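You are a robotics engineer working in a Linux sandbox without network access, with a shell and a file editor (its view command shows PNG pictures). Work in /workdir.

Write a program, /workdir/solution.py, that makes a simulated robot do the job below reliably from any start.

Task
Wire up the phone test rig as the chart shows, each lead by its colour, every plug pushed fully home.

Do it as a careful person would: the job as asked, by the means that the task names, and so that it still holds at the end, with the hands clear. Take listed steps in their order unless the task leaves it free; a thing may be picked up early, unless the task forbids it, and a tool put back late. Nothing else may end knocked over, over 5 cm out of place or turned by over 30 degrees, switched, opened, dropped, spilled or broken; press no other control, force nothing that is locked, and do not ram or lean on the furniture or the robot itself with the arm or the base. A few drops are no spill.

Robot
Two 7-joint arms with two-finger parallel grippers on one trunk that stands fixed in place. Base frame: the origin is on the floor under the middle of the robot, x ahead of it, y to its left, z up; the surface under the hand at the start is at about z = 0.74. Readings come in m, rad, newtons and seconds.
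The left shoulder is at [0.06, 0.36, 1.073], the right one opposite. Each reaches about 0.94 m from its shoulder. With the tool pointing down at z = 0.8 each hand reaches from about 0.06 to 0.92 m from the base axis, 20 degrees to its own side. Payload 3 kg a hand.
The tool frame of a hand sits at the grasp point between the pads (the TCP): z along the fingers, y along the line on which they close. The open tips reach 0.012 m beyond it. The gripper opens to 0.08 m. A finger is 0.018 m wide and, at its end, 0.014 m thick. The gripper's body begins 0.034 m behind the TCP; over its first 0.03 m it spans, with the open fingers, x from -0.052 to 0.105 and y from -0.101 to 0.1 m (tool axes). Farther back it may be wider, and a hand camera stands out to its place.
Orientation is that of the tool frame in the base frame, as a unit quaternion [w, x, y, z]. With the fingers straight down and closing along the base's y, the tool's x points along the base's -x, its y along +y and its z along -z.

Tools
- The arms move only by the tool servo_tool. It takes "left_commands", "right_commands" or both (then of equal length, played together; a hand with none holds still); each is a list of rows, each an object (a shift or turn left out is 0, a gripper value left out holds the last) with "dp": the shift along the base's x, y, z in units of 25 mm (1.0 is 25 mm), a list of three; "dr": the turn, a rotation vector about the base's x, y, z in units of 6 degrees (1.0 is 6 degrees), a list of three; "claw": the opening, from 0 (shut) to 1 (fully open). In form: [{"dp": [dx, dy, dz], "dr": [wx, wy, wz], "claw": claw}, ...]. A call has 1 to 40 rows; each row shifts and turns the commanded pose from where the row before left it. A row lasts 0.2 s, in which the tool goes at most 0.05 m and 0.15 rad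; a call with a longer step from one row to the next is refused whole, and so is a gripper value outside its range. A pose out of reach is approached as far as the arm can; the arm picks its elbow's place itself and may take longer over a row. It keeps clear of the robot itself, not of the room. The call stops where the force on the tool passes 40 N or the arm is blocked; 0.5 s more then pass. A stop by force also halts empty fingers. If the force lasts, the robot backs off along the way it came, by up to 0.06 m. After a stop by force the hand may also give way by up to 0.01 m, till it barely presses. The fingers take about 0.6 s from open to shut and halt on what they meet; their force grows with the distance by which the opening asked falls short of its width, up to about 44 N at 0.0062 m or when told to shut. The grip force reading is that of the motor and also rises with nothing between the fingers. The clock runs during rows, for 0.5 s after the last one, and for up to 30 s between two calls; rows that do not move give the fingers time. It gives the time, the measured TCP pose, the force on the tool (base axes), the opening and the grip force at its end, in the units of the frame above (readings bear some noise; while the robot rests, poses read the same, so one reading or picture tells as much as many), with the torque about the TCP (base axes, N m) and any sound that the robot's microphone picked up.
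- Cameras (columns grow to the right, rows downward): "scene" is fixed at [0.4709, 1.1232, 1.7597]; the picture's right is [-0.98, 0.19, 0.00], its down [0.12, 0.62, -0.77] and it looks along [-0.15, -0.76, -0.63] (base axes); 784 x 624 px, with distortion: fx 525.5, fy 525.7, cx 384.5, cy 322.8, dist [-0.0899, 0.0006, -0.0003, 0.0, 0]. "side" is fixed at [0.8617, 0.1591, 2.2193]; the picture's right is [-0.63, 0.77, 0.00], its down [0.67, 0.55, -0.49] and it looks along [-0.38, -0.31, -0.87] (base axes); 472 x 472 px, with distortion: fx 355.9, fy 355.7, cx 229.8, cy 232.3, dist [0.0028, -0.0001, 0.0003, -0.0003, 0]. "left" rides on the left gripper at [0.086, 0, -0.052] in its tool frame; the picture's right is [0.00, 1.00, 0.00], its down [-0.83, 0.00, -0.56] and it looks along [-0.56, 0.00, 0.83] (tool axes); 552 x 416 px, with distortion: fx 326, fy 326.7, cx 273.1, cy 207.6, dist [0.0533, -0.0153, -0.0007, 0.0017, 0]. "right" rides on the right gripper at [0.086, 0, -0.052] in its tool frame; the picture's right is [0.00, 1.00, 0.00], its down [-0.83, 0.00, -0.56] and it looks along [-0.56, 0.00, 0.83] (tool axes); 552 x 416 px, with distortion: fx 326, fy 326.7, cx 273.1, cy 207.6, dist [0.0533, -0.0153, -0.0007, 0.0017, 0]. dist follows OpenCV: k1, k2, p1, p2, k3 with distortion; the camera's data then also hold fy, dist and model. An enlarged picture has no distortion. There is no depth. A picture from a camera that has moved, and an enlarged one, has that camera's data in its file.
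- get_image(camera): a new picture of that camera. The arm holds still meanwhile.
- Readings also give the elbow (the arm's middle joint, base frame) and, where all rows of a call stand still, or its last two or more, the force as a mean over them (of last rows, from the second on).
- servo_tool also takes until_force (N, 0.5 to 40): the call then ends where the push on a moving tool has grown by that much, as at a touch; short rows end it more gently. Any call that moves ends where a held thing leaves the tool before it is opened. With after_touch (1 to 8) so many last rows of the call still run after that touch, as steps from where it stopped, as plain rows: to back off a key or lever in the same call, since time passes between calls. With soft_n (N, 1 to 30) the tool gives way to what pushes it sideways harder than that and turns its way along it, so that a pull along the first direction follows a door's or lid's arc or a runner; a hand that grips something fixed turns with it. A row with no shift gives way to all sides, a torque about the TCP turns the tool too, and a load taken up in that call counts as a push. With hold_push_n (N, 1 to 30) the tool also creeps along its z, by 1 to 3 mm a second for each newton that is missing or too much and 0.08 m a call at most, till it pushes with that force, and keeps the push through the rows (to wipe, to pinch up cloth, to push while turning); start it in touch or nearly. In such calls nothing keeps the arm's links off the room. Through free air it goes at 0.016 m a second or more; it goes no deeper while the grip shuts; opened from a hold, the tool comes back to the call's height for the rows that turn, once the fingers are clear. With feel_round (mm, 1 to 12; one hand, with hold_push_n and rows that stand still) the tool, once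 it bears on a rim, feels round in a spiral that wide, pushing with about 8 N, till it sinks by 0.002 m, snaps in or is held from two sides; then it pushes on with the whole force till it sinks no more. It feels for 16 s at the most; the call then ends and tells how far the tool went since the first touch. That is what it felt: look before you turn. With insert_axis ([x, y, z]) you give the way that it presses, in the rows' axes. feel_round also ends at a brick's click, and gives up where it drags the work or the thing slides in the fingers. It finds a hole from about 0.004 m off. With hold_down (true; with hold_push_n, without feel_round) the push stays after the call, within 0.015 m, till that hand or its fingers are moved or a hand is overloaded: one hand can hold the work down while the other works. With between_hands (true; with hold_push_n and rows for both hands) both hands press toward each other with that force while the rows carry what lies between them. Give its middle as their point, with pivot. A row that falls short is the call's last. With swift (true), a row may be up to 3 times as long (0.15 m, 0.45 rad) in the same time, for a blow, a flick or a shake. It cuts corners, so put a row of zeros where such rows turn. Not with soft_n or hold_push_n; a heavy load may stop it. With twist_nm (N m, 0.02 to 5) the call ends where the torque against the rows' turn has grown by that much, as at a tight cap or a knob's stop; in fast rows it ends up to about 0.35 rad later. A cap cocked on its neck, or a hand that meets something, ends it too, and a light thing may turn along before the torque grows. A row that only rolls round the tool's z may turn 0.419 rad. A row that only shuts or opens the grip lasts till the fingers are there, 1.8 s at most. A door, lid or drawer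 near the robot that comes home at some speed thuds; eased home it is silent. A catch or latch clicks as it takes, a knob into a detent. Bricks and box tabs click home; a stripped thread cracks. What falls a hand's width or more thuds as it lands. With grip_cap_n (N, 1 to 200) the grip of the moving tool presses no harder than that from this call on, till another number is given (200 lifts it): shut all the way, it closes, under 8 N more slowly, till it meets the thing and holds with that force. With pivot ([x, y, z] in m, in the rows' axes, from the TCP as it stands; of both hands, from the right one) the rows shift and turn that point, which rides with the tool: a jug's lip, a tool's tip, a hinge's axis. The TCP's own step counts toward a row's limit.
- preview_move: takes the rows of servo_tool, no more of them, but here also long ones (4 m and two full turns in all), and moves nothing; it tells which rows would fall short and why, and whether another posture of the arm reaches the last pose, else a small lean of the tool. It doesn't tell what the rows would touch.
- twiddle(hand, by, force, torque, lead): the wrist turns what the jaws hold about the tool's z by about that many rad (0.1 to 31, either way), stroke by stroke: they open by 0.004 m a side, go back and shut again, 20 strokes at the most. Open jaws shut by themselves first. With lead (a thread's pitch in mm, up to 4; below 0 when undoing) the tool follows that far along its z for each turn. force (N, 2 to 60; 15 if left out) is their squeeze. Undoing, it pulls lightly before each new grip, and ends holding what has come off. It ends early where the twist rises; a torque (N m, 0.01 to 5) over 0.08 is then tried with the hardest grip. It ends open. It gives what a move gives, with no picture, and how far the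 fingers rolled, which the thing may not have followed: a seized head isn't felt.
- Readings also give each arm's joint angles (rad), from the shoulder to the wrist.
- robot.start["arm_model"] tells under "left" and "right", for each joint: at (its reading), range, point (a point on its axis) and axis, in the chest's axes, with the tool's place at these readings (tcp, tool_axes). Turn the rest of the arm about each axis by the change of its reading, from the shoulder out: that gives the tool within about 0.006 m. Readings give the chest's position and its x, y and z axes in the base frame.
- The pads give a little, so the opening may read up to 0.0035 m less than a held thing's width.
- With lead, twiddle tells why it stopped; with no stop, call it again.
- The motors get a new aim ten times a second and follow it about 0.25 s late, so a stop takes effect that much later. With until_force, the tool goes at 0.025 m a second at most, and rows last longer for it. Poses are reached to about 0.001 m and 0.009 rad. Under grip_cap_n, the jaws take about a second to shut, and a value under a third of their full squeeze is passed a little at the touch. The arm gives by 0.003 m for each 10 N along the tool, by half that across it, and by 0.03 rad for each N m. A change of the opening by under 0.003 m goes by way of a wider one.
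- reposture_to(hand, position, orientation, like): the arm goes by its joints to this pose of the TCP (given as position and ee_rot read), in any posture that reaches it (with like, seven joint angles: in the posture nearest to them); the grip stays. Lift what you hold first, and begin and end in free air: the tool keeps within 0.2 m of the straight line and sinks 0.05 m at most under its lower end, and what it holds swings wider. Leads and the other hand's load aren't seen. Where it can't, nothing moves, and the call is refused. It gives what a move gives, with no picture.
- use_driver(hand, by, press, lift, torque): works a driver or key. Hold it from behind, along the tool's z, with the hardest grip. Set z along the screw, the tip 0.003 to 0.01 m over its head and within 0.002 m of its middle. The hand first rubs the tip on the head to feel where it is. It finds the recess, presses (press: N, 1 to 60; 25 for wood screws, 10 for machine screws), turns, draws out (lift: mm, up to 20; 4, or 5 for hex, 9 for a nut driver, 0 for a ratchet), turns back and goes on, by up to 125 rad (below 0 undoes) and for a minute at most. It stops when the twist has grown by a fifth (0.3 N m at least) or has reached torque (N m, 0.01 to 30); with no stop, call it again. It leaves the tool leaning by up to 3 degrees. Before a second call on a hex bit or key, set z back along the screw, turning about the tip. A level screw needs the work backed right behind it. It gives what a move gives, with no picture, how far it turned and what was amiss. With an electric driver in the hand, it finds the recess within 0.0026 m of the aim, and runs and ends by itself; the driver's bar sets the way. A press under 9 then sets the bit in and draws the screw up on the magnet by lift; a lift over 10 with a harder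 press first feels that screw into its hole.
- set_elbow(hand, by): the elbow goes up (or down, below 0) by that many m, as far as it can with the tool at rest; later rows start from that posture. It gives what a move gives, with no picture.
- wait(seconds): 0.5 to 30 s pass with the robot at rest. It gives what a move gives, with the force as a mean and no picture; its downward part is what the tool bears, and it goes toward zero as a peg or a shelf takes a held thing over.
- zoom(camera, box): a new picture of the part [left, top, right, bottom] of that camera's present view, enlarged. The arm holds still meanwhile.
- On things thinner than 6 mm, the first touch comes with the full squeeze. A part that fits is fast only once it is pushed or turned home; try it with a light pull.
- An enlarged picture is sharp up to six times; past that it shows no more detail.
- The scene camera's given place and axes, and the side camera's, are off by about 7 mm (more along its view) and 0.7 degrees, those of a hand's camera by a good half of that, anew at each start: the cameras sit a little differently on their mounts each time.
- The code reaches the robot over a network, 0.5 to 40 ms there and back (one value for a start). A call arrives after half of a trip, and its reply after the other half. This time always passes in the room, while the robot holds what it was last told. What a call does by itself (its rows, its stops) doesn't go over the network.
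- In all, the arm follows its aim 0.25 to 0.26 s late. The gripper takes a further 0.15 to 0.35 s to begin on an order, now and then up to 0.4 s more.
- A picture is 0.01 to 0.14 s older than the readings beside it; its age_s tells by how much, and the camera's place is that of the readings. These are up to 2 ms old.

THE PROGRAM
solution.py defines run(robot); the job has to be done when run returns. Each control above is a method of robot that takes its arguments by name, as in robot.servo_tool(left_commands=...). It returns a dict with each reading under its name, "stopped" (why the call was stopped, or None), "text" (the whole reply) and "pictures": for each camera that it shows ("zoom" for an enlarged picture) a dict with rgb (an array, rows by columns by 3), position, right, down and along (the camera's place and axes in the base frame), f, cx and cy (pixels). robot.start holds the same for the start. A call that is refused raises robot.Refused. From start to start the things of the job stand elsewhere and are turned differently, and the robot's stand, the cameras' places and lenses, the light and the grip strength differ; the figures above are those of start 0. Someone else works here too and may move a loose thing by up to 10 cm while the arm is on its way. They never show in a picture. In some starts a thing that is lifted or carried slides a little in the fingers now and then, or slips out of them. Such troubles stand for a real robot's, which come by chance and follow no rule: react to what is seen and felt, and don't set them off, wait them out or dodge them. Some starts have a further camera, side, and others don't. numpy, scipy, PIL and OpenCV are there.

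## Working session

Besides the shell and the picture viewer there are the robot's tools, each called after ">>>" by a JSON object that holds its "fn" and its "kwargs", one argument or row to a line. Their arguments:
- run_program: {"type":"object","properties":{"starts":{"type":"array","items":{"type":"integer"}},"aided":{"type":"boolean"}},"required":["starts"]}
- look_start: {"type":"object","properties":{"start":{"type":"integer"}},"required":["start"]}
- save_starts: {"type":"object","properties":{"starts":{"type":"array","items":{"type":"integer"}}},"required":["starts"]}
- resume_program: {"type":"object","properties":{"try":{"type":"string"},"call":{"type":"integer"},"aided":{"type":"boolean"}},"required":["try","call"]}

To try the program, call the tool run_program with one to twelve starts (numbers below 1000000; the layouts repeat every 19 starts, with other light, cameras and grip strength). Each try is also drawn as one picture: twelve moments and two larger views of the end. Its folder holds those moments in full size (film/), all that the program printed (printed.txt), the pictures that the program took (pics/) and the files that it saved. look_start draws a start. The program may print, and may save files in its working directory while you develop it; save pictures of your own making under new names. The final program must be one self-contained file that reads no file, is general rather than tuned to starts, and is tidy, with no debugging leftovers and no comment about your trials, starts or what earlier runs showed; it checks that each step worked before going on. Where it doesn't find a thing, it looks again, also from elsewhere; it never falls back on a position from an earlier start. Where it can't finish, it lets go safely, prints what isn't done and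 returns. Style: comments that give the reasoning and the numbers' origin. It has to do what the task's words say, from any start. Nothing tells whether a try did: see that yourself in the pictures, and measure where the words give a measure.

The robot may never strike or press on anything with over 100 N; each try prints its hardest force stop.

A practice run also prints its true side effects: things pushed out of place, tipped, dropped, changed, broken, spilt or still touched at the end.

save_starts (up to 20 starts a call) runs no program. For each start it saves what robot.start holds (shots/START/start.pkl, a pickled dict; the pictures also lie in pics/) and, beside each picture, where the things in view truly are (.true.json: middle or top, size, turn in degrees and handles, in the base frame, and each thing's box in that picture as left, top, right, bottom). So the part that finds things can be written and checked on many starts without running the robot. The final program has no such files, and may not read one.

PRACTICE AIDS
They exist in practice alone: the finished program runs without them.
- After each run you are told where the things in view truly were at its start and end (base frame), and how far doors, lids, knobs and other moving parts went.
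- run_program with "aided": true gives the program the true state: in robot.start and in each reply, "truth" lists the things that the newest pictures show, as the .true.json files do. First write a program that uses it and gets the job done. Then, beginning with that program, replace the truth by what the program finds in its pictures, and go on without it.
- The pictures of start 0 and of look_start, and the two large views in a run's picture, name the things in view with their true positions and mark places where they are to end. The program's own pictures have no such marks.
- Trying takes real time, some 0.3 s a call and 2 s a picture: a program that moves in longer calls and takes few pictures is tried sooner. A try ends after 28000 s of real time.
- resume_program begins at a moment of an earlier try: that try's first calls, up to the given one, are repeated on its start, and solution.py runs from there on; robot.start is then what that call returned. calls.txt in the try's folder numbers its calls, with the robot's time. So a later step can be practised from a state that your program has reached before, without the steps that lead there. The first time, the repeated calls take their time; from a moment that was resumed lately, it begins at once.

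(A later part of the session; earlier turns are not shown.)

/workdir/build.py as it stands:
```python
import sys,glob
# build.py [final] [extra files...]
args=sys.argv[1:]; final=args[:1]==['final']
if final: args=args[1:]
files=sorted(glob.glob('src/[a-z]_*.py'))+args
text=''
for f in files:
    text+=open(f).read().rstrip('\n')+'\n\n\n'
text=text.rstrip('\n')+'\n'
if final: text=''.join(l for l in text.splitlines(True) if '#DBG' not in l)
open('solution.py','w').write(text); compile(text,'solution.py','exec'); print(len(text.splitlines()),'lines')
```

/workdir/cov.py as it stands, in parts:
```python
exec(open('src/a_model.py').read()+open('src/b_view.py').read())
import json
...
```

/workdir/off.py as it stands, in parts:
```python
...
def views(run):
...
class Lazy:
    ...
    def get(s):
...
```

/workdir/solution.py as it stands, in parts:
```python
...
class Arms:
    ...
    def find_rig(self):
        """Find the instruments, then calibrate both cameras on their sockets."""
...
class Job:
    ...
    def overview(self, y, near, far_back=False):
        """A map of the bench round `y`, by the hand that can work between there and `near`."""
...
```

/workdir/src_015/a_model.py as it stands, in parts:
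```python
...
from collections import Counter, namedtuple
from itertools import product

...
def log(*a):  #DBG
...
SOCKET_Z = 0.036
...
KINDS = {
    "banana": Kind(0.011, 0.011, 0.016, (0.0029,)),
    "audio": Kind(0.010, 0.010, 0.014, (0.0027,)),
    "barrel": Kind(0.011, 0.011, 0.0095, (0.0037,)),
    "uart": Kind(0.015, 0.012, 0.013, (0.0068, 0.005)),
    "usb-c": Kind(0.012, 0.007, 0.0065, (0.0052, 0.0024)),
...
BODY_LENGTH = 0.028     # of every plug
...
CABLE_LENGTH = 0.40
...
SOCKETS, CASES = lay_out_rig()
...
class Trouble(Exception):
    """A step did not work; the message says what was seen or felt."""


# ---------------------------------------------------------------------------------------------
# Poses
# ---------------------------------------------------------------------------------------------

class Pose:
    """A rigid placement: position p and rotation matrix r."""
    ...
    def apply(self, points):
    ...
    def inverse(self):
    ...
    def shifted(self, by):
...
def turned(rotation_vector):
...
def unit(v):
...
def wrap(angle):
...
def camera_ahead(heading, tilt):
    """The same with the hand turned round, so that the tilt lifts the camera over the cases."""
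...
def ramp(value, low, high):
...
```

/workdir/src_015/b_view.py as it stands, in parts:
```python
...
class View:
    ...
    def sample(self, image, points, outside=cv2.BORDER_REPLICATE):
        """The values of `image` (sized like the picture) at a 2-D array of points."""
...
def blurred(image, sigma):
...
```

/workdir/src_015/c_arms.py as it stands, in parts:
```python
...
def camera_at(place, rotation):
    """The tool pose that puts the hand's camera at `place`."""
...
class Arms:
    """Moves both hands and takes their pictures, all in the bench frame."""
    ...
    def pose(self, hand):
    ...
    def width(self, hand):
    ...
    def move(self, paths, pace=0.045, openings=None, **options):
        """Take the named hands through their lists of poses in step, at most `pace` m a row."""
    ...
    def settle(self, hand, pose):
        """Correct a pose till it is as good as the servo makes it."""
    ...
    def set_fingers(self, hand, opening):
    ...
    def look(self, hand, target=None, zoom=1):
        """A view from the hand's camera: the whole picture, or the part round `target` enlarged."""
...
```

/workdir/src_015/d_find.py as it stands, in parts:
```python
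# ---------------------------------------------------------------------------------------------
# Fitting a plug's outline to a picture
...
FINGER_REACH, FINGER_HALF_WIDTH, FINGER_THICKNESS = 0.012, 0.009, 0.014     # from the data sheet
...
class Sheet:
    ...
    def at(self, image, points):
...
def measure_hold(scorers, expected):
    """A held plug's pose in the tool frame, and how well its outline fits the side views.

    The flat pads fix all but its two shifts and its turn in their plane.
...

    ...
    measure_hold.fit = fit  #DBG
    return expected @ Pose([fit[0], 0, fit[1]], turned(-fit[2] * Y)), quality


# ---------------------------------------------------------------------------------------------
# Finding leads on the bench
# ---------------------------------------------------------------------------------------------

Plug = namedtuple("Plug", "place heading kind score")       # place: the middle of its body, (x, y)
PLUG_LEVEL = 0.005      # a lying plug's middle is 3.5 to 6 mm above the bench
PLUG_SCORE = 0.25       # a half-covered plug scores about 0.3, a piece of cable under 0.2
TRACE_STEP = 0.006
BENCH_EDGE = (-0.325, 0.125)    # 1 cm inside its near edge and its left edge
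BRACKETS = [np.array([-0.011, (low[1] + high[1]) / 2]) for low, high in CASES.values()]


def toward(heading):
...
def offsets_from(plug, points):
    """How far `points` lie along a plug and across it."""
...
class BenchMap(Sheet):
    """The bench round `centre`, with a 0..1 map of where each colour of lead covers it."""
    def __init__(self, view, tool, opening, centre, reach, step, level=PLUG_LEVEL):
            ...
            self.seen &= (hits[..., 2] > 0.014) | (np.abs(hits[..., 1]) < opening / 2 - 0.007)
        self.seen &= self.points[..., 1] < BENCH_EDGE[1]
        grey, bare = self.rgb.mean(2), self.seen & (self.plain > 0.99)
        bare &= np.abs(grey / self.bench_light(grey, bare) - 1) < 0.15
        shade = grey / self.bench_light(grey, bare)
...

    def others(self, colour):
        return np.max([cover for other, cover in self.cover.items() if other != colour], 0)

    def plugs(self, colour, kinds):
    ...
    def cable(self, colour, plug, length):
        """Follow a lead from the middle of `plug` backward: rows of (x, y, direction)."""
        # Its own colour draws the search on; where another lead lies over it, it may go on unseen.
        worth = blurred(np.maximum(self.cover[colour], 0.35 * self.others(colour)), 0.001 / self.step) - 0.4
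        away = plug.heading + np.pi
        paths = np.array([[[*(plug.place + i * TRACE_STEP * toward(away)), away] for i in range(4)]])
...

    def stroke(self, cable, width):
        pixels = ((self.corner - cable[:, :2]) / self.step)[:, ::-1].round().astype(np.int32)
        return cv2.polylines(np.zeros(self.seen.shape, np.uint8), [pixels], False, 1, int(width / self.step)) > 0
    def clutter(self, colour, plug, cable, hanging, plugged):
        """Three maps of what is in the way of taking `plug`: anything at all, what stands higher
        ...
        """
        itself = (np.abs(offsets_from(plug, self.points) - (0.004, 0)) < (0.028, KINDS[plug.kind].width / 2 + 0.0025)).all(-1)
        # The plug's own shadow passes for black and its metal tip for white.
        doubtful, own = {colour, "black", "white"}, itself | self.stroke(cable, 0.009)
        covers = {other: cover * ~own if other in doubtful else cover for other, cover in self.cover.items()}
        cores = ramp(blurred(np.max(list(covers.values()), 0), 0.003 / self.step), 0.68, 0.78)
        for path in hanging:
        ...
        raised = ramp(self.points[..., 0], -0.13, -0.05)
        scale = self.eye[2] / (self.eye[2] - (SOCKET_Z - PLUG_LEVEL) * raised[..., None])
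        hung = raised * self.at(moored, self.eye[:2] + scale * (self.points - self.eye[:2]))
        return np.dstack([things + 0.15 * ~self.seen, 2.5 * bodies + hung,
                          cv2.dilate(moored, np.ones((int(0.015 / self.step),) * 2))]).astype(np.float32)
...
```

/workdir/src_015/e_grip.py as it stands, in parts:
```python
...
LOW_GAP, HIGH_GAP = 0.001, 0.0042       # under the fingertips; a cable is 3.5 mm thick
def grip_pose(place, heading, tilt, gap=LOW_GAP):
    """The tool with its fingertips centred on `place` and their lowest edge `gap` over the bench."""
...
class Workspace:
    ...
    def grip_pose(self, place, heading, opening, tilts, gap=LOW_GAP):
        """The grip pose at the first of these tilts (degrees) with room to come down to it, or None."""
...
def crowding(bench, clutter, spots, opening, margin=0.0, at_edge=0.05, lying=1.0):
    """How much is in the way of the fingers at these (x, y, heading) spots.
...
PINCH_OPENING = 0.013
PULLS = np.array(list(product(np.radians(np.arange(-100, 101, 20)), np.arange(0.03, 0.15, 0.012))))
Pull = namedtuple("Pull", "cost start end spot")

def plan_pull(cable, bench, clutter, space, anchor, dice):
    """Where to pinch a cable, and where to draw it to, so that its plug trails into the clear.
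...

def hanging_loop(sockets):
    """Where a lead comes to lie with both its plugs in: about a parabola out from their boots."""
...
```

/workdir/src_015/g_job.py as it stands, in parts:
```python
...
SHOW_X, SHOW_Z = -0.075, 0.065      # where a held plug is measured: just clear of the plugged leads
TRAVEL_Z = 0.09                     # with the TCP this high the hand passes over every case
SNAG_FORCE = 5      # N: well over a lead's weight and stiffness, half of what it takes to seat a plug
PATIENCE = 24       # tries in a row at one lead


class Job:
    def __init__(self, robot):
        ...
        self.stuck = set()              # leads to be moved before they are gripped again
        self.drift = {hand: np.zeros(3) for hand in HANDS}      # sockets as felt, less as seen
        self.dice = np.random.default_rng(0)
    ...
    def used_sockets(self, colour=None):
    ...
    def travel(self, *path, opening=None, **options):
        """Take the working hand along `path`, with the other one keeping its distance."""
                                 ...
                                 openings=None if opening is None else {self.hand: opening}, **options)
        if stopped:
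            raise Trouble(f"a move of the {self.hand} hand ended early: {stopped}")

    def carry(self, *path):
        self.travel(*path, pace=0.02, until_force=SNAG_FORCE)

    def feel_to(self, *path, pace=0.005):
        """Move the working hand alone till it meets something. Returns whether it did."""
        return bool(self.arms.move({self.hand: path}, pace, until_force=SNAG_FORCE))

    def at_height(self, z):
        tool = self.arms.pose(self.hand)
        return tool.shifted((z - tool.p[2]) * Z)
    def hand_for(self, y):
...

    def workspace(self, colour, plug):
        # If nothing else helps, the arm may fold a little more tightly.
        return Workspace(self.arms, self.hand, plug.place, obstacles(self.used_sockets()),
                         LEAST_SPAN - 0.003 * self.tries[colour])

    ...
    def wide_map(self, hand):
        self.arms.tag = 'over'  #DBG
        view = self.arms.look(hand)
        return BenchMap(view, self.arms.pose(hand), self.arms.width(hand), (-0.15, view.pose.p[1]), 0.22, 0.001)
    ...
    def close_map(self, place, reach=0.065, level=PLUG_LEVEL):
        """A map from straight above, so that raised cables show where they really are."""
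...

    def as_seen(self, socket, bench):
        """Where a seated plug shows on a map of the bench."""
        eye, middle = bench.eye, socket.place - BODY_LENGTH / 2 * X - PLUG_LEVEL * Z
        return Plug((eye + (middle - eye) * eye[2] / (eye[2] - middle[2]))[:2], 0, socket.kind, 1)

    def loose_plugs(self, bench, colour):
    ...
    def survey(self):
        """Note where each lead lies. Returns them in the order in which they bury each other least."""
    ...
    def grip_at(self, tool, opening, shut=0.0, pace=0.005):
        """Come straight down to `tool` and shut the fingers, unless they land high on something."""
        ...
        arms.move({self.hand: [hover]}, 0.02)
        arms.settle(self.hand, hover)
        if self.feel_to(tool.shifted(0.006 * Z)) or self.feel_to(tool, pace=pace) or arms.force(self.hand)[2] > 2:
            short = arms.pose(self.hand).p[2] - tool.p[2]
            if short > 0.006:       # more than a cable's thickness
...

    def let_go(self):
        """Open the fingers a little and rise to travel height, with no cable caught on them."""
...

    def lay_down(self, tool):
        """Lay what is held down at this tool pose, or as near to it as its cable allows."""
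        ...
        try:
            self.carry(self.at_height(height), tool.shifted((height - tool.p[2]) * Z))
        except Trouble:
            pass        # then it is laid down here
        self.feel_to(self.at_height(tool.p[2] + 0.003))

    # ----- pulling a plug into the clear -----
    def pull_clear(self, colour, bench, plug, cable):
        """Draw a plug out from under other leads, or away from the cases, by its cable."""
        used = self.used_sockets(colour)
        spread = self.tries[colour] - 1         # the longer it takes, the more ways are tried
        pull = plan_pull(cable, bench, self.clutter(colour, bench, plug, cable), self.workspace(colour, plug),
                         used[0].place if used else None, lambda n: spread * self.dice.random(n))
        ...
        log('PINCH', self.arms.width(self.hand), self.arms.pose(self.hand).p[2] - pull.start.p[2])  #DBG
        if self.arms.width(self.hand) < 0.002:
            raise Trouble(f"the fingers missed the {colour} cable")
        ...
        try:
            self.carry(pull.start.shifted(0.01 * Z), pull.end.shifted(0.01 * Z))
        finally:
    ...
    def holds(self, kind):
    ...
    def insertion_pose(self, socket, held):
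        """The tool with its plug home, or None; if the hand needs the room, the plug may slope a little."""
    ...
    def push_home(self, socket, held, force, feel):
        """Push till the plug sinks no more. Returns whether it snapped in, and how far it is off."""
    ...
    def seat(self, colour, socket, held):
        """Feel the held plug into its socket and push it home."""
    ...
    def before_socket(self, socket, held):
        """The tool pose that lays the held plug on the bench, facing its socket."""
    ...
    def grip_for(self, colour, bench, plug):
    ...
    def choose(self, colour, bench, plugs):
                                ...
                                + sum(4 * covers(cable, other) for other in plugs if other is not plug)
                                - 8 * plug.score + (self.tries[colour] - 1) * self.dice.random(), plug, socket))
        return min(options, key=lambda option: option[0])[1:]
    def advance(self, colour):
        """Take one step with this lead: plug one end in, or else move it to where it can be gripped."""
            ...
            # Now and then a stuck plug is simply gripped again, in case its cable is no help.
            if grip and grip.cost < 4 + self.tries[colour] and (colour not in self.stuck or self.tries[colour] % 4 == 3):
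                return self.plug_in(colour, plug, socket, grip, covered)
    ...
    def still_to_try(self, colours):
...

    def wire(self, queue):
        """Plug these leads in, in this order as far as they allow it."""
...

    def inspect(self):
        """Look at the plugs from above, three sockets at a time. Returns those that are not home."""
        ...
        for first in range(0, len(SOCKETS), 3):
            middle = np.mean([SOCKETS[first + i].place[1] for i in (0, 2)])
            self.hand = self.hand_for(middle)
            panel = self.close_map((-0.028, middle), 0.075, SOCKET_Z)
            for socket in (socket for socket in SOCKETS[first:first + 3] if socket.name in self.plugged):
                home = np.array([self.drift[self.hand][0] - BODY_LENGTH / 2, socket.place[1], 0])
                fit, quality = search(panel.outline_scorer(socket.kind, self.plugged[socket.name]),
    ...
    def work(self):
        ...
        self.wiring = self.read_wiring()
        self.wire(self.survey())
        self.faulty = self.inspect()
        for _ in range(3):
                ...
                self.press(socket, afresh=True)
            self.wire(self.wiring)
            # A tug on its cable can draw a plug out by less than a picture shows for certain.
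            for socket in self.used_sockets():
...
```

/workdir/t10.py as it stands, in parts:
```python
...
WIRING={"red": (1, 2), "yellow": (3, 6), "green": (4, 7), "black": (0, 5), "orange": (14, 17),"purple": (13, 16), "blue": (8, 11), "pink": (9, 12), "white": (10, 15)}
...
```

```bash
cd /workdir && python3 - <<'E'
import re
def sub(f,a,b):
    s=open(f).read(); assert s.count(a)==1,(f,a,s.count(a)); open(f,'w').write(s.replace(a,b))
D='src/d_find.py'
sub(D,'''    return expected @ Pose([fit[0], 0, fit[1]], turned(-fit[2] * Y)), quality
''','''    return expected @ Pose([fit[0], 0, fit[1]], turned(-fit[2] * Y)), quality


def cable_on_fingers(view, tool):
    """Whether a cable hangs on the ledge behind a pad, in a view of the hand's own shut fingers.

    The two pads then show as one even, dark patch, 16 mm wide and narrower at the ledge, between
    two equal white strips. Any cable breaks that evenness: even a black one is a third darker.
    """
    z = np.arange(-0.0125, 0.007, 0.0005)[:, None, None]
    y = np.interp(z, (-0.0125, -0.006), (0.0045, 0.0065)) * np.r_[np.linspace(-1, 1, 27), -1.65, 1.65][:, None]
    shades = np.log(view.sample(blurred(view.rgb, 1.5), tool.apply(FINGER_HALF_WIDTH * X + y * Y + z * Z)) + 10)
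    cable_on_fingers.values = np.ptp(shades[:, :-2], axis=1).max(), np.ptp(shades[-20:, -2:], axis=1).max()  #DBG
    return np.ptp(shades[:, :-2], axis=1).max() > 0.22 or np.ptp(shades[-20:, -2:], axis=1).max() > 0.4
''')
sub(D,'''        self.seen &= self.points[..., 1] < BENCH_EDGE[1]
''','''        self.seen &= self.points[..., 1] < BENCH_EDGE[1]
        self.level = level
''')
sub(D,'''    def others(self, colour):
        return np.max([cover for other, cover in self.cover.items() if other != colour], 0)
''','''    def apparent(self, points):
        """Where points in space show on this map."""
        return self.eye[:2] + (points[..., :2] - self.eye[:2]) / (1 - (points[..., 2:] - self.level) / self.eye[2])

    def likely(self, colour):
        """0..1: where this lead may be. It may also go on unseen under another one."""
        others = np.max([cover for other, cover in self.cover.items() if other != colour], 0)
        return blurred(np.maximum(self.cover[colour], 0.35 * others), 0.001 / self.step)
''')
sub(D,'''        # Its own colour draws the search on; where another lead lies over it, it may go on unseen.
        worth = blurred(np.maximum(self.cover[colour], 0.35 * self.others(colour)), 0.001 / self.step) - 0.4
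''','''        worth = self.likely(colour) - 0.4
''')
sub(D,'''    def stroke(self, cable, width):
''','''    def course(self, colour, cable, maps):
        """A traced cable in space, by `maps` from other places: rows of (x, y, z, how sure, 0..1)."""
        heights = np.arange(0.002, 0.09, 0.002)
        eye = self.eye + self.level * Z
        rays = np.column_stack([cable[:, :2], np.full(len(cable), self.level)]) - eye
        points = eye + rays[:, None] * ((eye[2] - heights) / self.eye[2])[:, None]
        merits = np.mean([bench.at(bench.likely(colour), bench.apparent(points)) for bench in maps], 0)
        # In doubt a cable lies on the bench, and it rises by about 4 mm a step at most.
        gains, jumps = merits - 2 * heights, 0.1 * ((heights[:, None] - heights) / 0.004) ** 2

        def best_before(rows):
            return np.array(list(accumulate(rows[:-1], lambda total, row: (total + row - jumps).max(1), initial=0 * heights)))

        best = np.arange(len(cable)), (best_before(gains) + gains + best_before(gains[::-1])[::-1]).argmax(1)
        return np.column_stack([points[best], ramp(merits[best], 0.3, 0.7)])

    def stroke(self, cable, width):
''')
sub(D,'''        itself = (np.abs(offsets_from(plug, self.points) - (0.004, 0)) < (0.028, KINDS[plug.kind].width / 2 + 0.0025)).all(-1)
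        # The plug's own shadow passes for black and its metal tip for white.
        doubtful, own = {colour, "black", "white"}, itself | self.stroke(cable, 0.009)
        covers = {other: cover * ~own if other in doubtful else cover for other, cover in self.cover.items()}
''','''        along, across = np.moveaxis(offsets_from(plug, self.points), -1, 0)
        beside = np.abs(across) - KINDS[plug.kind].width / 2
        itself, body = (np.abs(along - 0.004) < 0.028) & (beside < 0.0025), (np.abs(along) < 0.012) & (beside < -0.001)
        own, covers = itself | self.stroke(cable, 0.009), dict(self.cover)
        # The plug's own shadow passes for black and its metal tip for white.
        for other, mask in (("black", own & ~body), ("white", itself & (along > 0.012)), (colour, own)):
            covers[other] = covers[other] * ~mask
''')
sub(D,'''        scale = self.eye[2] / (self.eye[2] - (SOCKET_Z - PLUG_LEVEL) * raised[..., None])
        hung = raised * self.at(moored, self.eye[:2] + scale * (self.points - self.eye[:2]))
''','''        hung = raised * self.at(moored, self.apparent(np.dstack([self.points, PLUG_LEVEL + (SOCKET_Z - PLUG_LEVEL) * raised])))
''')
sub('src/a_model.py','from itertools import product','from itertools import accumulate, product')

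G='src/e_grip.py'
s=open(G).read()
i=s.index('def plan_pull('); j=s.index('def hanging_loop(')
s=s[:i]+'''def plan_pull(course, bench, clutter, space, anchor, dice):
    """Where to pinch a cable, and where to draw it to, so that its plug trails into the clear.

    `anchor` is where the lead's other end is plugged in, if it is. `dice(n)` gives random costs.
    """
    def pinch_pose(place, heading, gap):
        return space.grip_pose(place, heading, PINCH_OPENING, (0, 15, 25, 35, -10, -20), gap)

    covered, _, moored = bench.at(clutter, bench.apparent(course[None, :, :3]))[0].T
    # A loose lead that lies across this one is dragged along, and the two tangle.
    dragged = np.maximum.accumulate(ramp(covered - moored, 0.4, 0.8))
    options, (bends, lengths), plug = [], PULLS.T, course[0, :2]
    for i in range(6, min(len(course) - 2, 50)):    # from just behind the boot to 30 cm from the plug
        if covered[i - 1:i + 2].mean() > 0.5:
            continue
        place, (height, sure), run = course[i, :2], course[i, 2:], course[i + 2, :3] - course[i - 2, :3]
        away = np.arctan2(run[1], run[0])
        # A raised cable is taken 8 mm up the pads, clear of those that lie. The middle of a lying
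        # one is only 2 mm up, so for it the fingers go down till they touch the bench.
        gap, lying = (max(height - 0.008, HIGH_GAP), 0.15) if height > 0.009 else (-0.001, 1)
        own = np.delete(course, np.s_[i - 4:i + 5], 0)
        fouled = ((np.abs(offsets_from(Plug(place, away, None, 0), own[:, :2])) < (0.012, 0.024)).all(1) & (own[:, 2] > gap)).any()
        ends = place + lengths[:, None] * toward(away + bends)
        # The cable first runs half straight; then the plug trails after the hand.
        trail = (i * TRACE_STEP + np.linalg.norm(place - plug)) / 2
        distances, facings = np.hypot(*(plug - ends).T), np.arctan2(*(plug - ends).T[::-1])
        spots = ends + np.minimum(distances, trail)[:, None] * toward(facings)
        room = -spots[:, 0] - 0.07 - 0.05 * np.abs(np.sin(facings))        # for the hand before the cases
        # On their way the fingers would hook any plugged lead that they cross.
        hooked = bench.at(clutter, np.linspace(place, ends, 15))[..., 2].max(0)
        # Once let go the cable springs and swings the plug aside, so the spot gets a wide margin.
        costs = (1.5 * crowding(bench, clutter, [*place, away], PINCH_OPENING, 0.0015, 1, lying)[0]
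                 + 10 * fouled + 7 * hooked + 8 * dragged[i] + 5 * (1 - sure) + 5 * unit(run)[2] ** 2
                 + crowding(bench, clutter, np.column_stack([spots, facings]), 0.02, 0.01)
                 + 0.1 * i + np.abs(bends) + 12 * lengths + facings ** 2 + dice(1) + dice(len(PULLS))
                 + 300 * np.maximum(0, [-room, -0.2 - spots[:, 0]]).sum(0) + 6 * ramp(trail - distances, -0.025, 0))
        possible = (BENCH_EDGE[0] + 0.04 < ends[:, 0]) & (ends[:, 0] < -0.07) & (ends[:, 1] < BENCH_EDGE[1] - 0.04)
        if anchor is not None:
            possible &= np.linalg.norm(ends - anchor[:2], axis=1) < CABLE_LENGTH + 0.045 - i * TRACE_STEP
        options += [(costs[k], place, away, gap, ends[k], bends[k], spots[k]) for k in np.argsort(costs) if possible[k]][:5]
    for cost, place, away, gap, end, bend, spot in sorted(options, key=lambda option: option[0]):
        # The hand may face either way along the cable, and turns with it as far as it can.
        for heading in filter(space.turns_to, sorted(wrap(away + np.array([0, np.pi])), key=abs)):
            last = next(filter(space.turns_to, heading + bend * np.linspace(1, 0, 6)))
            if (start := pinch_pose(place, heading, gap)) and (finish := pinch_pose(end, last, LOW_GAP)):
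                return Pull(cost, start, finish, spot)
    return None


'''+s[j:]
open(G,'w').write(s)
E
cat > t26.py <<'E'
from off import *
for run in sys.argv[1:]:
  for l in views(run):
    if l.tag.startswith(('exp','fing')):
        v=l.get(); r=cable_on_fingers(v,v.tool); print(l.tag[4:14],int(r),np.round(cable_on_fingers.values,2),end=' | ')
E
python3 t26.py 018_start0
```

```text
1 hooked 0 1 [1.28 0.07] | 1 shaken 0 1 [1.11 0.07] | 1 shaken 0 1 [1.09 0.06] | 2 hooked 0 1 [1.18 0.07] | 2 shaken 0 1 [1.16 0.07] | 2 shaken 0 1 [1.25 0.07] | 3 hooked 0 1 [1.05 0.07] | 3 shaken 0 1 [1.2  0.07] | 3 shaken 0 1 [0.93 0.07] | 4 hooked 0 1 [1.71 0.05] | 4 shaken 0 1 [0.98 0.06] | 4 shaken 0 1 [0.98 0.06] | 5 hooked 0 1 [1.71 1.33] | 5 shaken 0 1 [1.37 0.28] | 5 shaken 0 1 [1.27 0.14] | 6 hooked 0 1 [1.02 1.15] | 6 shaken 0 1 [1.28 0.25] | 6 shaken 0 1 [1.24 0.17] | 7 hooked 0 1 [1.32 0.25] | 7 shaken 0 1 [1.32 0.15] | 7 shaken 0 1 [1.42 0.38] | 8 hooked 0 1 [1.44 0.22] | 8 shaken 0 1 [1.35 0.17] | 8 shaken 0 1 [1.27 0.14] | 9 hooked 0 1 [1.37 0.2 ] | 9 shaken 0 1 [1.39 0.19] | 9 shaken 0 1 [1.38 0.2 ] | 10 hooked  1 [1.69 0.3 ] | 10 shaken  1 [1.18 0.11] | 10 shaken  1 [1.42 0.28] | 
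```

```bash
cd /workdir && python3 - <<'E'
D='src/d_find.py'
s=open(D).read()
i=s.index('def cable_on_fingers('); j=s.index('# ------',i)
s=s[:i]+'''def cable_on_fingers(view, tool):
    """Whether a cable hangs on the ledge behind a pad, in a view of the hand's own shut fingers.

    The two pads then show as one even, dark patch, 16 mm wide and narrower at the ledge, between
    two white strips. Any cable breaks that evenness: even a black one is a third darker.
    """
    z = np.arange(-0.012, 0.007, 0.0005)[:, None, None]
    y = np.interp(z, (-0.012, -0.006), (0.0042, 0.006)) * np.r_[np.linspace(-1, 1, 25), -1.72, 1.72][:, None]
    shades, uneven = np.log(blurred(view.rgb, 1.5) + 10), []
    for dy, dz in product(np.linspace(-0.003, 0.003, 13), repeat=2):      # so near, the camera's aim is a little off
        found = view.sample(shades, tool.apply(FINGER_HALF_WIDTH * X + (y + dy) * Y + (z + dz) * Z))
        uneven.append(max(np.ptp(found[:, :-2], axis=1).max(), np.ptp(found[-18:, -2:], axis=1).max() / 3))
    cable_on_fingers.values = min(uneven)  #DBG
    return min(uneven) > 0.2


'''+s[j:]
open(D,'w').write(s)
E
python3 t26.py 018_start0
```

```text
1 hooked 0 0 0.16 | 1 shaken 0 0 0.19 | 1 shaken 0 1 0.2 | 2 hooked 0 0 0.15 | 2 shaken 0 0 0.14 | 2 shaken 0 0 0.14 | 3 hooked 0 0 0.18 | 3 shaken 0 0 0.16 | 3 shaken 0 1 0.21 | 4 hooked 0 1 1.59 | 4 shaken 0 0 0.18 | 4 shaken 0 0 0.17 | 5 hooked 0 1 0.89 | 5 shaken 0 0 0.13 | 5 shaken 0 0 0.14 | 6 hooked 0 1 0.99 | 6 shaken 0 0 0.15 | 6 shaken 0 0 0.12 | 7 hooked 0 0 0.14 | 7 shaken 0 0 0.16 | 7 shaken 0 0 0.15 | 8 hooked 0 0 0.15 | 8 shaken 0 0 0.16 | 8 shaken 0 0 0.12 | 9 hooked 0 0 0.14 | 9 shaken 0 0 0.14 | 9 shaken 0 0 0.15 | 10 hooked  1 0.42 | 10 shaken  0 0.15 | 10 shaken  0 0.14 | 
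```

```bash
cd /workdir && sed -i 's/np.log(blurred(view.rgb, 1.5) + 10), \[\]/np.log(blurred(cv2.medianBlur(view.rgb, 5), 1.5) + 10), []/' src/d_find.py && python3 t26.py 018_start0
```

```text
1 hooked 0 0 0.09 | 1 shaken 0 0 0.09 | 1 shaken 0 0 0.09 | 2 hooked 0 0 0.09 | 2 shaken 0 0 0.09 | 2 shaken 0 0 0.09 | 3 hooked 0 0 0.09 | 3 shaken 0 0 0.08 | 3 shaken 0 0 0.08 | 4 hooked 0 1 1.57 | 4 shaken 0 0 0.08 | 4 shaken 0 0 0.09 | 5 hooked 0 1 0.87 | 5 shaken 0 0 0.12 | 5 shaken 0 0 0.13 | 6 hooked 0 1 0.95 | 6 shaken 0 0 0.13 | 6 shaken 0 0 0.11 | 7 hooked 0 0 0.14 | 7 shaken 0 0 0.15 | 7 shaken 0 0 0.14 | 8 hooked 0 0 0.15 | 8 shaken 0 0 0.15 | 8 shaken 0 0 0.12 | 9 hooked 0 0 0.14 | 9 shaken 0 0 0.14 | 9 shaken 0 0 0.14 | 10 hooked  1 0.38 | 10 shaken  0 0.15 | 10 shaken  0 0.13 | 
```

```bash
cd /workdir && sed -i 's/return min(uneven) > 0.2$/return min(uneven) > 0.25/' src/d_find.py && python3 - <<'E'
def sub(f,a,b):
    s=open(f).read(); assert s.count(a)==1,(f,a,s.count(a)); open(f,'w').write(s.replace(a,b))
def between(f,a,b,new):
    s=open(f).read(); i=s.index(a); j=s.index(b,i); open(f,'w').write(s[:i]+new+s[j:])
J='src/g_job.py'
sub('src/a_model.py','''    """A step did not work; the message says what was seen or felt."""
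''','''    """A step did not work; the message says what was seen or felt."""


class Blocked(Trouble):
    """A lead cannot be reached for now without disturbing others."""
''')
sub(J,'''        self.drift = {hand''','''        self.maybe_caught = False       # whether a cable may hang on the working hand's fingers
        self.drift = {hand''')
sub(J,'''        if stopped:
            raise Trouble(f"a move of the {self.hand} hand ended early: {stopped}")

    def carry(self, *path):
        self.travel(*path, pace=0.02, until_force=SNAG_FORCE)
''','''        if stopped:
            self.maybe_caught = True
            raise Trouble(f"a move of the {self.hand} hand ended early: {stopped}")

    def carry(self, *path):
        self.travel(*path, pace=0.02, until_force=SNAG_FORCE)

    def carry_toward(self, *path):
        """Follow `path` as far as the cables allow."""
        with suppress(Trouble):
            self.carry(*path)
''')
sub('src/a_model.py','from itertools import','from contextlib import suppress\nfrom itertools import')
sub(J,'''    def as_seen(self, socket, bench):
        """Where a seated plug shows on a map of the bench."""
        eye, middle = bench.eye, socket.place - BODY_LENGTH / 2 * X - PLUG_LEVEL * Z
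        return Plug((eye + (middle - eye) * eye[2] / (eye[2] - middle[2]))[:2], 0, socket.kind, 1)
''','''    def course_of(self, colour, bench, cable):
        """A traced cable in space. Two more views, at right angles, show its height however it runs."""
        maps = []
        for side in (0.09, -0.09):
            self.travel(camera_at(np.array([0.03, bench.eye[1] + side, 0.26]), camera_ahead(0, 0)))
            maps.append(self.wide_map(self.hand, 'stereo'))
        return bench.course(colour, cable, maps)

    def as_seen(self, socket, bench):
        """Where a seated plug shows on a map of the bench."""
        return Plug(bench.apparent(socket.place - BODY_LENGTH / 2 * X), 0, socket.kind, 1)
'''.replace("self.wide_map(self.hand, 'stereo'))","self.wide_map(self.hand))").replace("            maps.append","            self.arms.next_tag = 'stereo'  #DBG\n            maps.append"))
sub(J,'''        self.arms.tag = 'over'  #DBG
''','''        self.arms.tag, self.arms.next_tag = getattr(self.arms, 'next_tag', 'over'), 'over'  #DBG
''')
sub(J,'''        arms.settle(self.hand, hover)
''','''        arms.settle(self.hand, hover)
        self.maybe_caught = True
''')
between(J,'    def let_go(self):','    def lay_down(','''    def fingers_bare(self):
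        self.arms.set_fingers(self.hand, 0)
        self.arms.tag = 'fingers'  #DBG
        caught = cable_on_fingers(self.arms.look(self.hand), self.arms.pose(self.hand))
        log('FINGERS', round(float(cable_on_fingers.values), 2), self.arms.width(self.hand))  #DBG
        return not caught and self.arms.width(self.hand) < 0.0015

    def shake_off(self, first_side):
        """Slide a cable off the ledge behind a pad: slacken it, then sweep the open hand both ways."""
        log('NOTE shake off')  #DBG
        spot = self.at_height(min(self.arms.pose(self.hand).p[2], 0.07))
        spot.p[0] = np.clip(spot.p[0], -0.12, SHOW_X)
        self.carry_toward(spot)
        self.arms.set_fingers(self.hand, 0.05)
        for side in (first_side, -first_side, 0):
            end = spot.shifted(0.09 * side * spot.r[:, 1])
            self.carry_toward(end.shifted(min(0, SHOW_X - end.p[0]) * X))

    def let_go(self):
        """Open the fingers a little and rise to travel height, with no cable caught on them."""
        if self.maybe_caught:
            if self.arms.width(self.hand) < 0.02:
                self.arms.set_fingers(self.hand, self.arms.width(self.hand) + 0.008)
            for side in (1, -1, 1, -1):
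                if not self.feel_to(self.at_height(TRAVEL_Z)) and self.fingers_bare():
                    break
                self.shake_off(side)
            else:
                self.feel_to(self.at_height(TRAVEL_Z))
        self.maybe_caught = False

''')
sub(J,'''        try:
            self.carry(self.at_height(height), tool.shifted((height - tool.p[2]) * Z))
        except Trouble:
            pass        # then it is laid down here
''','''        self.carry_toward(self.at_height(height), tool.shifted((height - tool.p[2]) * Z))
''')
between(J,'        pull = plan_pull(cable,','        if self.arms.width(self.hand) < 0.002:','''        pull = plan_pull(self.course_of(colour, bench, cable), bench, self.clutter(colour, bench, plug, cable),
                         self.workspace(colour, plug), used[0].place if used else None,
                         lambda n: spread * self.dice.random(n))
        if pull: log('PULL', colour, pull.cost, pull.start.p, np.degrees(wrap(pull.start.heading)), pull.end.p, np.degrees(wrap(pull.end.heading)), 'spot', *pull.spot)  #DBG
        if pull is None or pull.cost > 13 + 3 * spread:
            raise Blocked(f"the {colour} cable cannot be reached")
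        # Shut to half the cable's thickness the fingers hold it well and do not wedge on it.
        self.grip_at(pull.start, PINCH_OPENING, shut=0.0012, pace=0.002)
        log('PINCH', self.arms.width(self.hand), self.arms.pose(self.hand).p[2] - pull.start.p[2])  #DBG
''')
sub(J,'''            self.carry(pull.start.shifted(0.01 * Z), pull.end.shifted(0.01 * Z))''','''            self.carry(pull.start.shifted(0.012 * Z), pull.end.shifted(0.01 * Z))''')
sub(J,"grip.cost < 4 + self.tries[colour] and","grip.cost < 3 + 2 * self.tries[colour] and")
between(J,'    def wire(self, queue):','    def inspect(self):','''    def wire(self, order):
        """Plug the leads in, in this order as far as they allow it."""
        while waiting := self.still_to_try(order):
            if self.arms.reading['time'] > 4500: break  #DBG
            colour, blocked = waiting[0], False
            self.tries[colour] += 1
            self.arms.sounds.clear()
            log('=====', colour, self.tries[colour], self.arms.reading['time'])  #DBG
            try:
                if self.tries[colour] % 7 == 0 and self.used_sockets(colour):
                    self.lift_out(colour)
                else:
                    self.advance(colour)
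                    if "pop" in self.arms.sounds:
                        raise Trouble("a plug was heard to come out")
            except Trouble as trouble:
                log('TROUBLE', trouble)  #DBG
                blocked = isinstance(trouble, Blocked)
                self.let_go()
            if "pop" in self.arms.sounds:
                self.mend()
            if blocked or self.tries[colour] % 4 == 0 and self.tries[colour]:
                order.append(order.pop(order.index(colour)))        # the others may make way for it

    # ----- plugs that are in -----

    @contextmanager
    def holding_seated(self, socket):
        """Grip the plug in `socket`, giving its pose in the tool frame, and let go of it in the end."""
        self.hand = self.hand_for(socket.place[1])
        held = grip_pose((-0.002, 0), 0, np.radians(20)).inverse() @ lying(Plug((0, 0), 0, socket.kind, 1))
        colour = self.plugged[socket.name]
        try:
            self.grip_at(self.insertion_pose(socket, held).shifted(-0.002 * X), KINDS[socket.kind].width + 0.011)
            yield held
        finally:
            pass

    def press(self, socket, afresh):
        pass

''')
E
grep -n "def press" -A3 src/g_job.py; git status 2>/dev/null | head -1; grep -n "def press" -A32 src_015/g_job.py | head -5
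```

```text
475:    def press(self, socket, afresh):
476-        pass
477-
478-    def inspect(self):
427:    def press(self, socket, afresh):
428-        """Grip a seated plug and push it home once more; if `afresh`, draw it out and seat it anew."""
429-        arms, colour = self.arms, self.plugged[socket.name]
430-        log('=====', 'redo' if afresh else 'press', socket.name.replace(' ', '_'), arms.reading['time'])  #DBG
431-        self.hand = self.hand_for(socket.place[1])
```

```bash
cd /workdir && python3 - <<'E'
def sub(f,a,b):
    s=open(f).read(); assert s.count(a)==1,(f,a,s.count(a)); open(f,'w').write(s.replace(a,b))
def between(f,a,b,new):
    s=open(f).read(); i=s.index(a); j=s.index(b,i); open(f,'w').write(s[:i]+new+s[j:])
J='src/g_job.py'
between(J,'    def wire(self, order):','    def inspect(self):','''    def wire(self, order):
        """Plug the leads in, in this order as far as they allow it."""
        while waiting := self.still_to_try(order):
            if self.arms.reading['time'] > 4500: break  #DBG
            colour, blocked = waiting[0], False
            self.tries[colour] += 1
            self.arms.sounds.clear()
            log('=====', colour, self.tries[colour], self.arms.reading['time'])  #DBG
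            try:
                if self.tries[colour] % ROUND == 0 and self.used_sockets(colour):
                    self.press(self.used_sockets(colour)[0], afresh=True, untangle=True)
                else:
                    self.advance(colour)
            except Trouble as trouble:
                log('TROUBLE', trouble)  #DBG
                blocked = isinstance(trouble, Blocked)
                self.let_go()
            if "pop" in self.arms.sounds:       # a plug came out
                for socket in self.inspect():
                    self.press(socket, afresh=True)
            if blocked or self.tries[colour] % 4 == 0 and self.tries[colour]:
                order.append(order.pop(order.index(colour)))        # the others may make way for it

    # ----- plugs that are in -----

    def untangle(self, colour, socket, held):
        """Lift a lead by the held plug till it hangs free and untwists; lay it back on top of the others."""
        start = Pose([SHOW_X, socket.place[1], 0.1]) @ held.inverse()
        y = np.mean([end.place[1] for end in self.wiring[colour]]) + self.dice.uniform(-0.04, 0.04)
        self.sightings[colour] = y
        self.stuck.discard(colour)
        self.carry_toward(start, Pose([-0.1, y, CABLE_LENGTH + 0.08], start.r))
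        # Drawn backward as it lands, the loose plug comes to face the sockets.
        self.carry_toward(Pose([-0.15, y, min(self.arms.pose(self.hand).p[2], 0.25)], start.r))
        self.carry(start)

    def press(self, socket, afresh, untangle=False):
        """Grip a seated plug and push it home once more; if `afresh`, draw it out and seat it anew."""
        arms, colour = self.arms, self.plugged[socket.name]
        log('=====', 'lift' if untangle else 'redo' if afresh else 'press', socket.name.replace(' ', '_'), arms.reading['time'])  #DBG
        self.hand = self.hand_for(socket.place[1])
        held = grip_pose((-0.002, 0), 0, np.radians(20)).inverse() @ lying(Plug((0, 0), 0, socket.kind, 1))
        try:
            self.grip_at(self.insertion_pose(socket, held).shifted(-0.002 * X), KINDS[socket.kind].width + 0.011)
            if not self.holds(socket.kind):
                if arms.width(self.hand) < 0.006:
                    del self.plugged[socket.name]
                raise Trouble(f"the fingers closed to {arms.width(self.hand):.4f} m at {socket.name}")
            if afresh:
                del self.plugged[socket.name]
                arms.move({self.hand: [arms.pose(self.hand).shifted(-0.025 * X)]}, 0.005)
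                if untangle:
                    self.untangle(colour, socket, held)
                self.seat(colour, socket, held)
            else:
                self.push_home(socket, held, 18, 1)
        except Trouble as trouble:
            log('TROUBLE', trouble)  #DBG
            if socket.name not in self.plugged:
                self.sightings[colour] = socket.place[1]
                if self.holds(socket.kind):
                    self.lay_down(self.before_socket(socket, held))
        self.let_go()

''')
sub(J,'''PATIENCE = 24       # tries in a row at one lead
''','''ROUND = 7           # tries at one lead: each is a little bolder, and the last one starts over
PATIENCE = 4 * ROUND - 1
''')
sub(J,'''    def workspace(self, colour, plug):
''','''    def boldness(self, colour):
        rounds, tries = divmod(self.tries[colour] - 1, ROUND)
        return tries + 2 * rounds

    def workspace(self, colour, plug):
''')
sub(J,"LEAST_SPAN - 0.003 * self.tries[colour])","LEAST_SPAN - 0.005 * self.boldness(colour))")
sub(J,'''        used = self.used_sockets(colour)
        spread = self.tries[colour] - 1         # the longer it takes, the more ways are tried
''','''        used, boldness = self.used_sockets(colour), self.boldness(colour)
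''')
sub(J,"lambda n: spread * self.dice.random(n))","lambda n: boldness * self.dice.random(n))")
sub(J,"pull.cost > 13 + 3 * spread:","pull.cost > 13 + 4 * boldness and self.tries[colour] % ROUND:")
sub(J,"grip.cost < 3 + 2 * self.tries[colour] and","grip.cost < 5 + 2 * self.boldness(colour) and")
sub(J,"(self.tries[colour] - 1) * self.dice.random(), plug","self.boldness(colour) * self.dice.random(), plug")
sub(J,'''        self.wire(self.survey())
''','''        order = self.survey()
        self.wire(order)
''')
sub(J,'''            self.wire(self.wiring)
''','''            self.wire(order)
''')
sub(J,'''            middle = np.mean([SOCKETS[first + i].place[1] for i in (0, 2)])
            self.hand = self.hand_for(middle)
            panel = self.close_map((-0.028, middle), 0.075, SOCKET_Z)
            for socket in (socket for socket in SOCKETS[first:first + 3] if socket.name in self.plugged):
''','''            if not (sockets := [socket for socket in SOCKETS[first:first + 3] if socket.name in self.plugged]):
                continue
            middle = np.mean([SOCKETS[first + i].place[1] for i in (0, 2)])
            self.hand = self.hand_for(middle)
            panel = self.close_map((-0.028, middle), 0.075, SOCKET_Z)
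            for socket in sockets:
''')
sub(J,'''            self.let_go()
            arms.move({hand: [Pose([-0.12''','''            self.let_go()
            arms.move({hand: [Pose([-0.12''')
E
python3 build.py && cat > t27.py <<'E'
from off import *
from t10 import WIRING
# re-plan every logged close grip with the present clutter; print those whose cost changed
rows=[]
for run in sorted(glob.glob('runs/015_start*'))[int(sys.argv[1])::2]:
    run=run.split('/')[-1]
    L=open(f'runs/{run}/log.txt').read().splitlines(); V=views(run); idx={i:v for i,v in zip([i for i,l in enumerate(L) if l.startswith('VIEW')],V)}
    job=Job.__new__(Job); job.wiring={c:[SOCKETS[i] for i in p] for c,p in WIRING.items()}; job.plugged={}; job.tries=Counter()
    owner={s.name:c for c,ss in job.wiring.items() for s in ss}
    job.arms=Arms.__new__(Arms); job.arms.frame=Pose(json.loads(re.findall(r'\[.*?\]',[l for l in L if l.startswith('FRAME')][0])[0]))
    t=0
    for i,l in enumerate(L):
        if l.startswith('   .'): t=float(l.split()[2])
        if t>1100: break
        if l.startswith('INSERT') and 'snap' in l: n=' '.join(l.split()[1:3]); job.plugged[n]=owner[n]
        if l.startswith('CLOSE') and 'grip (' in l:
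            lv=idx[i-1]; v=lv.get(); w=lv.tag.split(); c=l.split()[1]; job.hand=lv.hand; job.tries[c]=1
            m=BenchMap(v,v.tool,0.08,np.array(w[1:3],float),0.065,0.0005)
            place=np.array(json.loads(re.findall(r'\[.*?\]',l)[0])); r=l.split(']')[1].split()
            kind=[s.kind for s in SOCKETS if s.name==' '.join(r[1:3])][0]
            g,_=job.grip_for(c,m,Plug(place,np.radians(float(r[0])),kind,1)); old=float(l.split('grip (')[1].split(',')[0])
            if g and abs(g.cost-old)>0.7: print(run,t,c,old,round(float(g.cost),1))
            rows.append(1)
print(len(rows))
E
(python3 t27.py 0 > v/o0 2>&1 &) ; python3 t27.py 1; sleep 15; cat v/o0
```

```text
1682 lines
015_start20 778.9 yellow 14.4 15.8
015_start28 747.3 green 11.2 22.5
015_start28 897.0 blue 1.7 16.6
015_start30 301.0 pink 0.4 2.7
015_start30 336.8 pink 0.0 2.1
015_start30 1069.3 purple 11.5 13.0
015_start33 577.2 pink 0.1 1.3
133
015_start19 702.8 red 21.7 28.9
015_start19 944.9 purple 2.8 4.8
015_start24 831.7 pink 8.1 19.8
135
```

```bash
cd /workdir && cat > x_lift.py <<'E'
def _work(self):
    arms=self.arms
    arms.find_rig()
    S=SOCKETS
    k=int(abs(arms.robot.start['left_position'][0])*1e4)%2
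    self.wiring={'white':[S[10],S[15]],'purple':[S[13],S[16]],'orange':[S[14],S[17]]} if k else {'black':[S[0],S[5]],'yellow':[S[3],S[6]],'green':[S[4],S[7]]}
    order=self.survey(); first=order[0]
    self.wire(order)
    def drop(sock):
        self.hand=self.hand_for(sock.place[1])
        held=grip_pose((-0.002,0),0,np.radians(20)).inverse()@lying(Plug((0,0),0,sock.kind,1))
        self.grip_at(self.insertion_pose(sock,held).shifted(-0.002*X),KINDS[sock.kind].width+0.011)
        del self.plugged[sock.name]
        arms.move({self.hand:[arms.pose(self.hand).shifted(-0.025*X)]},0.005)
        mid=np.mean([s.place[1] for s in self.wiring[first]])
        self.carry_toward(arms.pose(self.hand).shifted([-0.02,0,0.03]),arms.pose(self.hand).shifted([-0.02,1.2*(mid-sock.place[1]),0.03]))
        self.let_go()
        self.sightings[first]=mid
    log('===== drop 0 0')
    drop(self.wiring[first][1]); self.stuck.add(first)
    self.wire(order)
    log('===== drop 0 0')
    drop(self.wiring[first][0]); self.tries[first]=6
    self.wire(order)
    self.inspect()
    self.overview(self.sightings[first],self.sightings[first])
Job.work=_work
E
python3 build.py x_lift.py; python3 -m pyflakes solution.py 2>&1 | head
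```

```text
1711 lines
python3.13: No module named pyflakes
```

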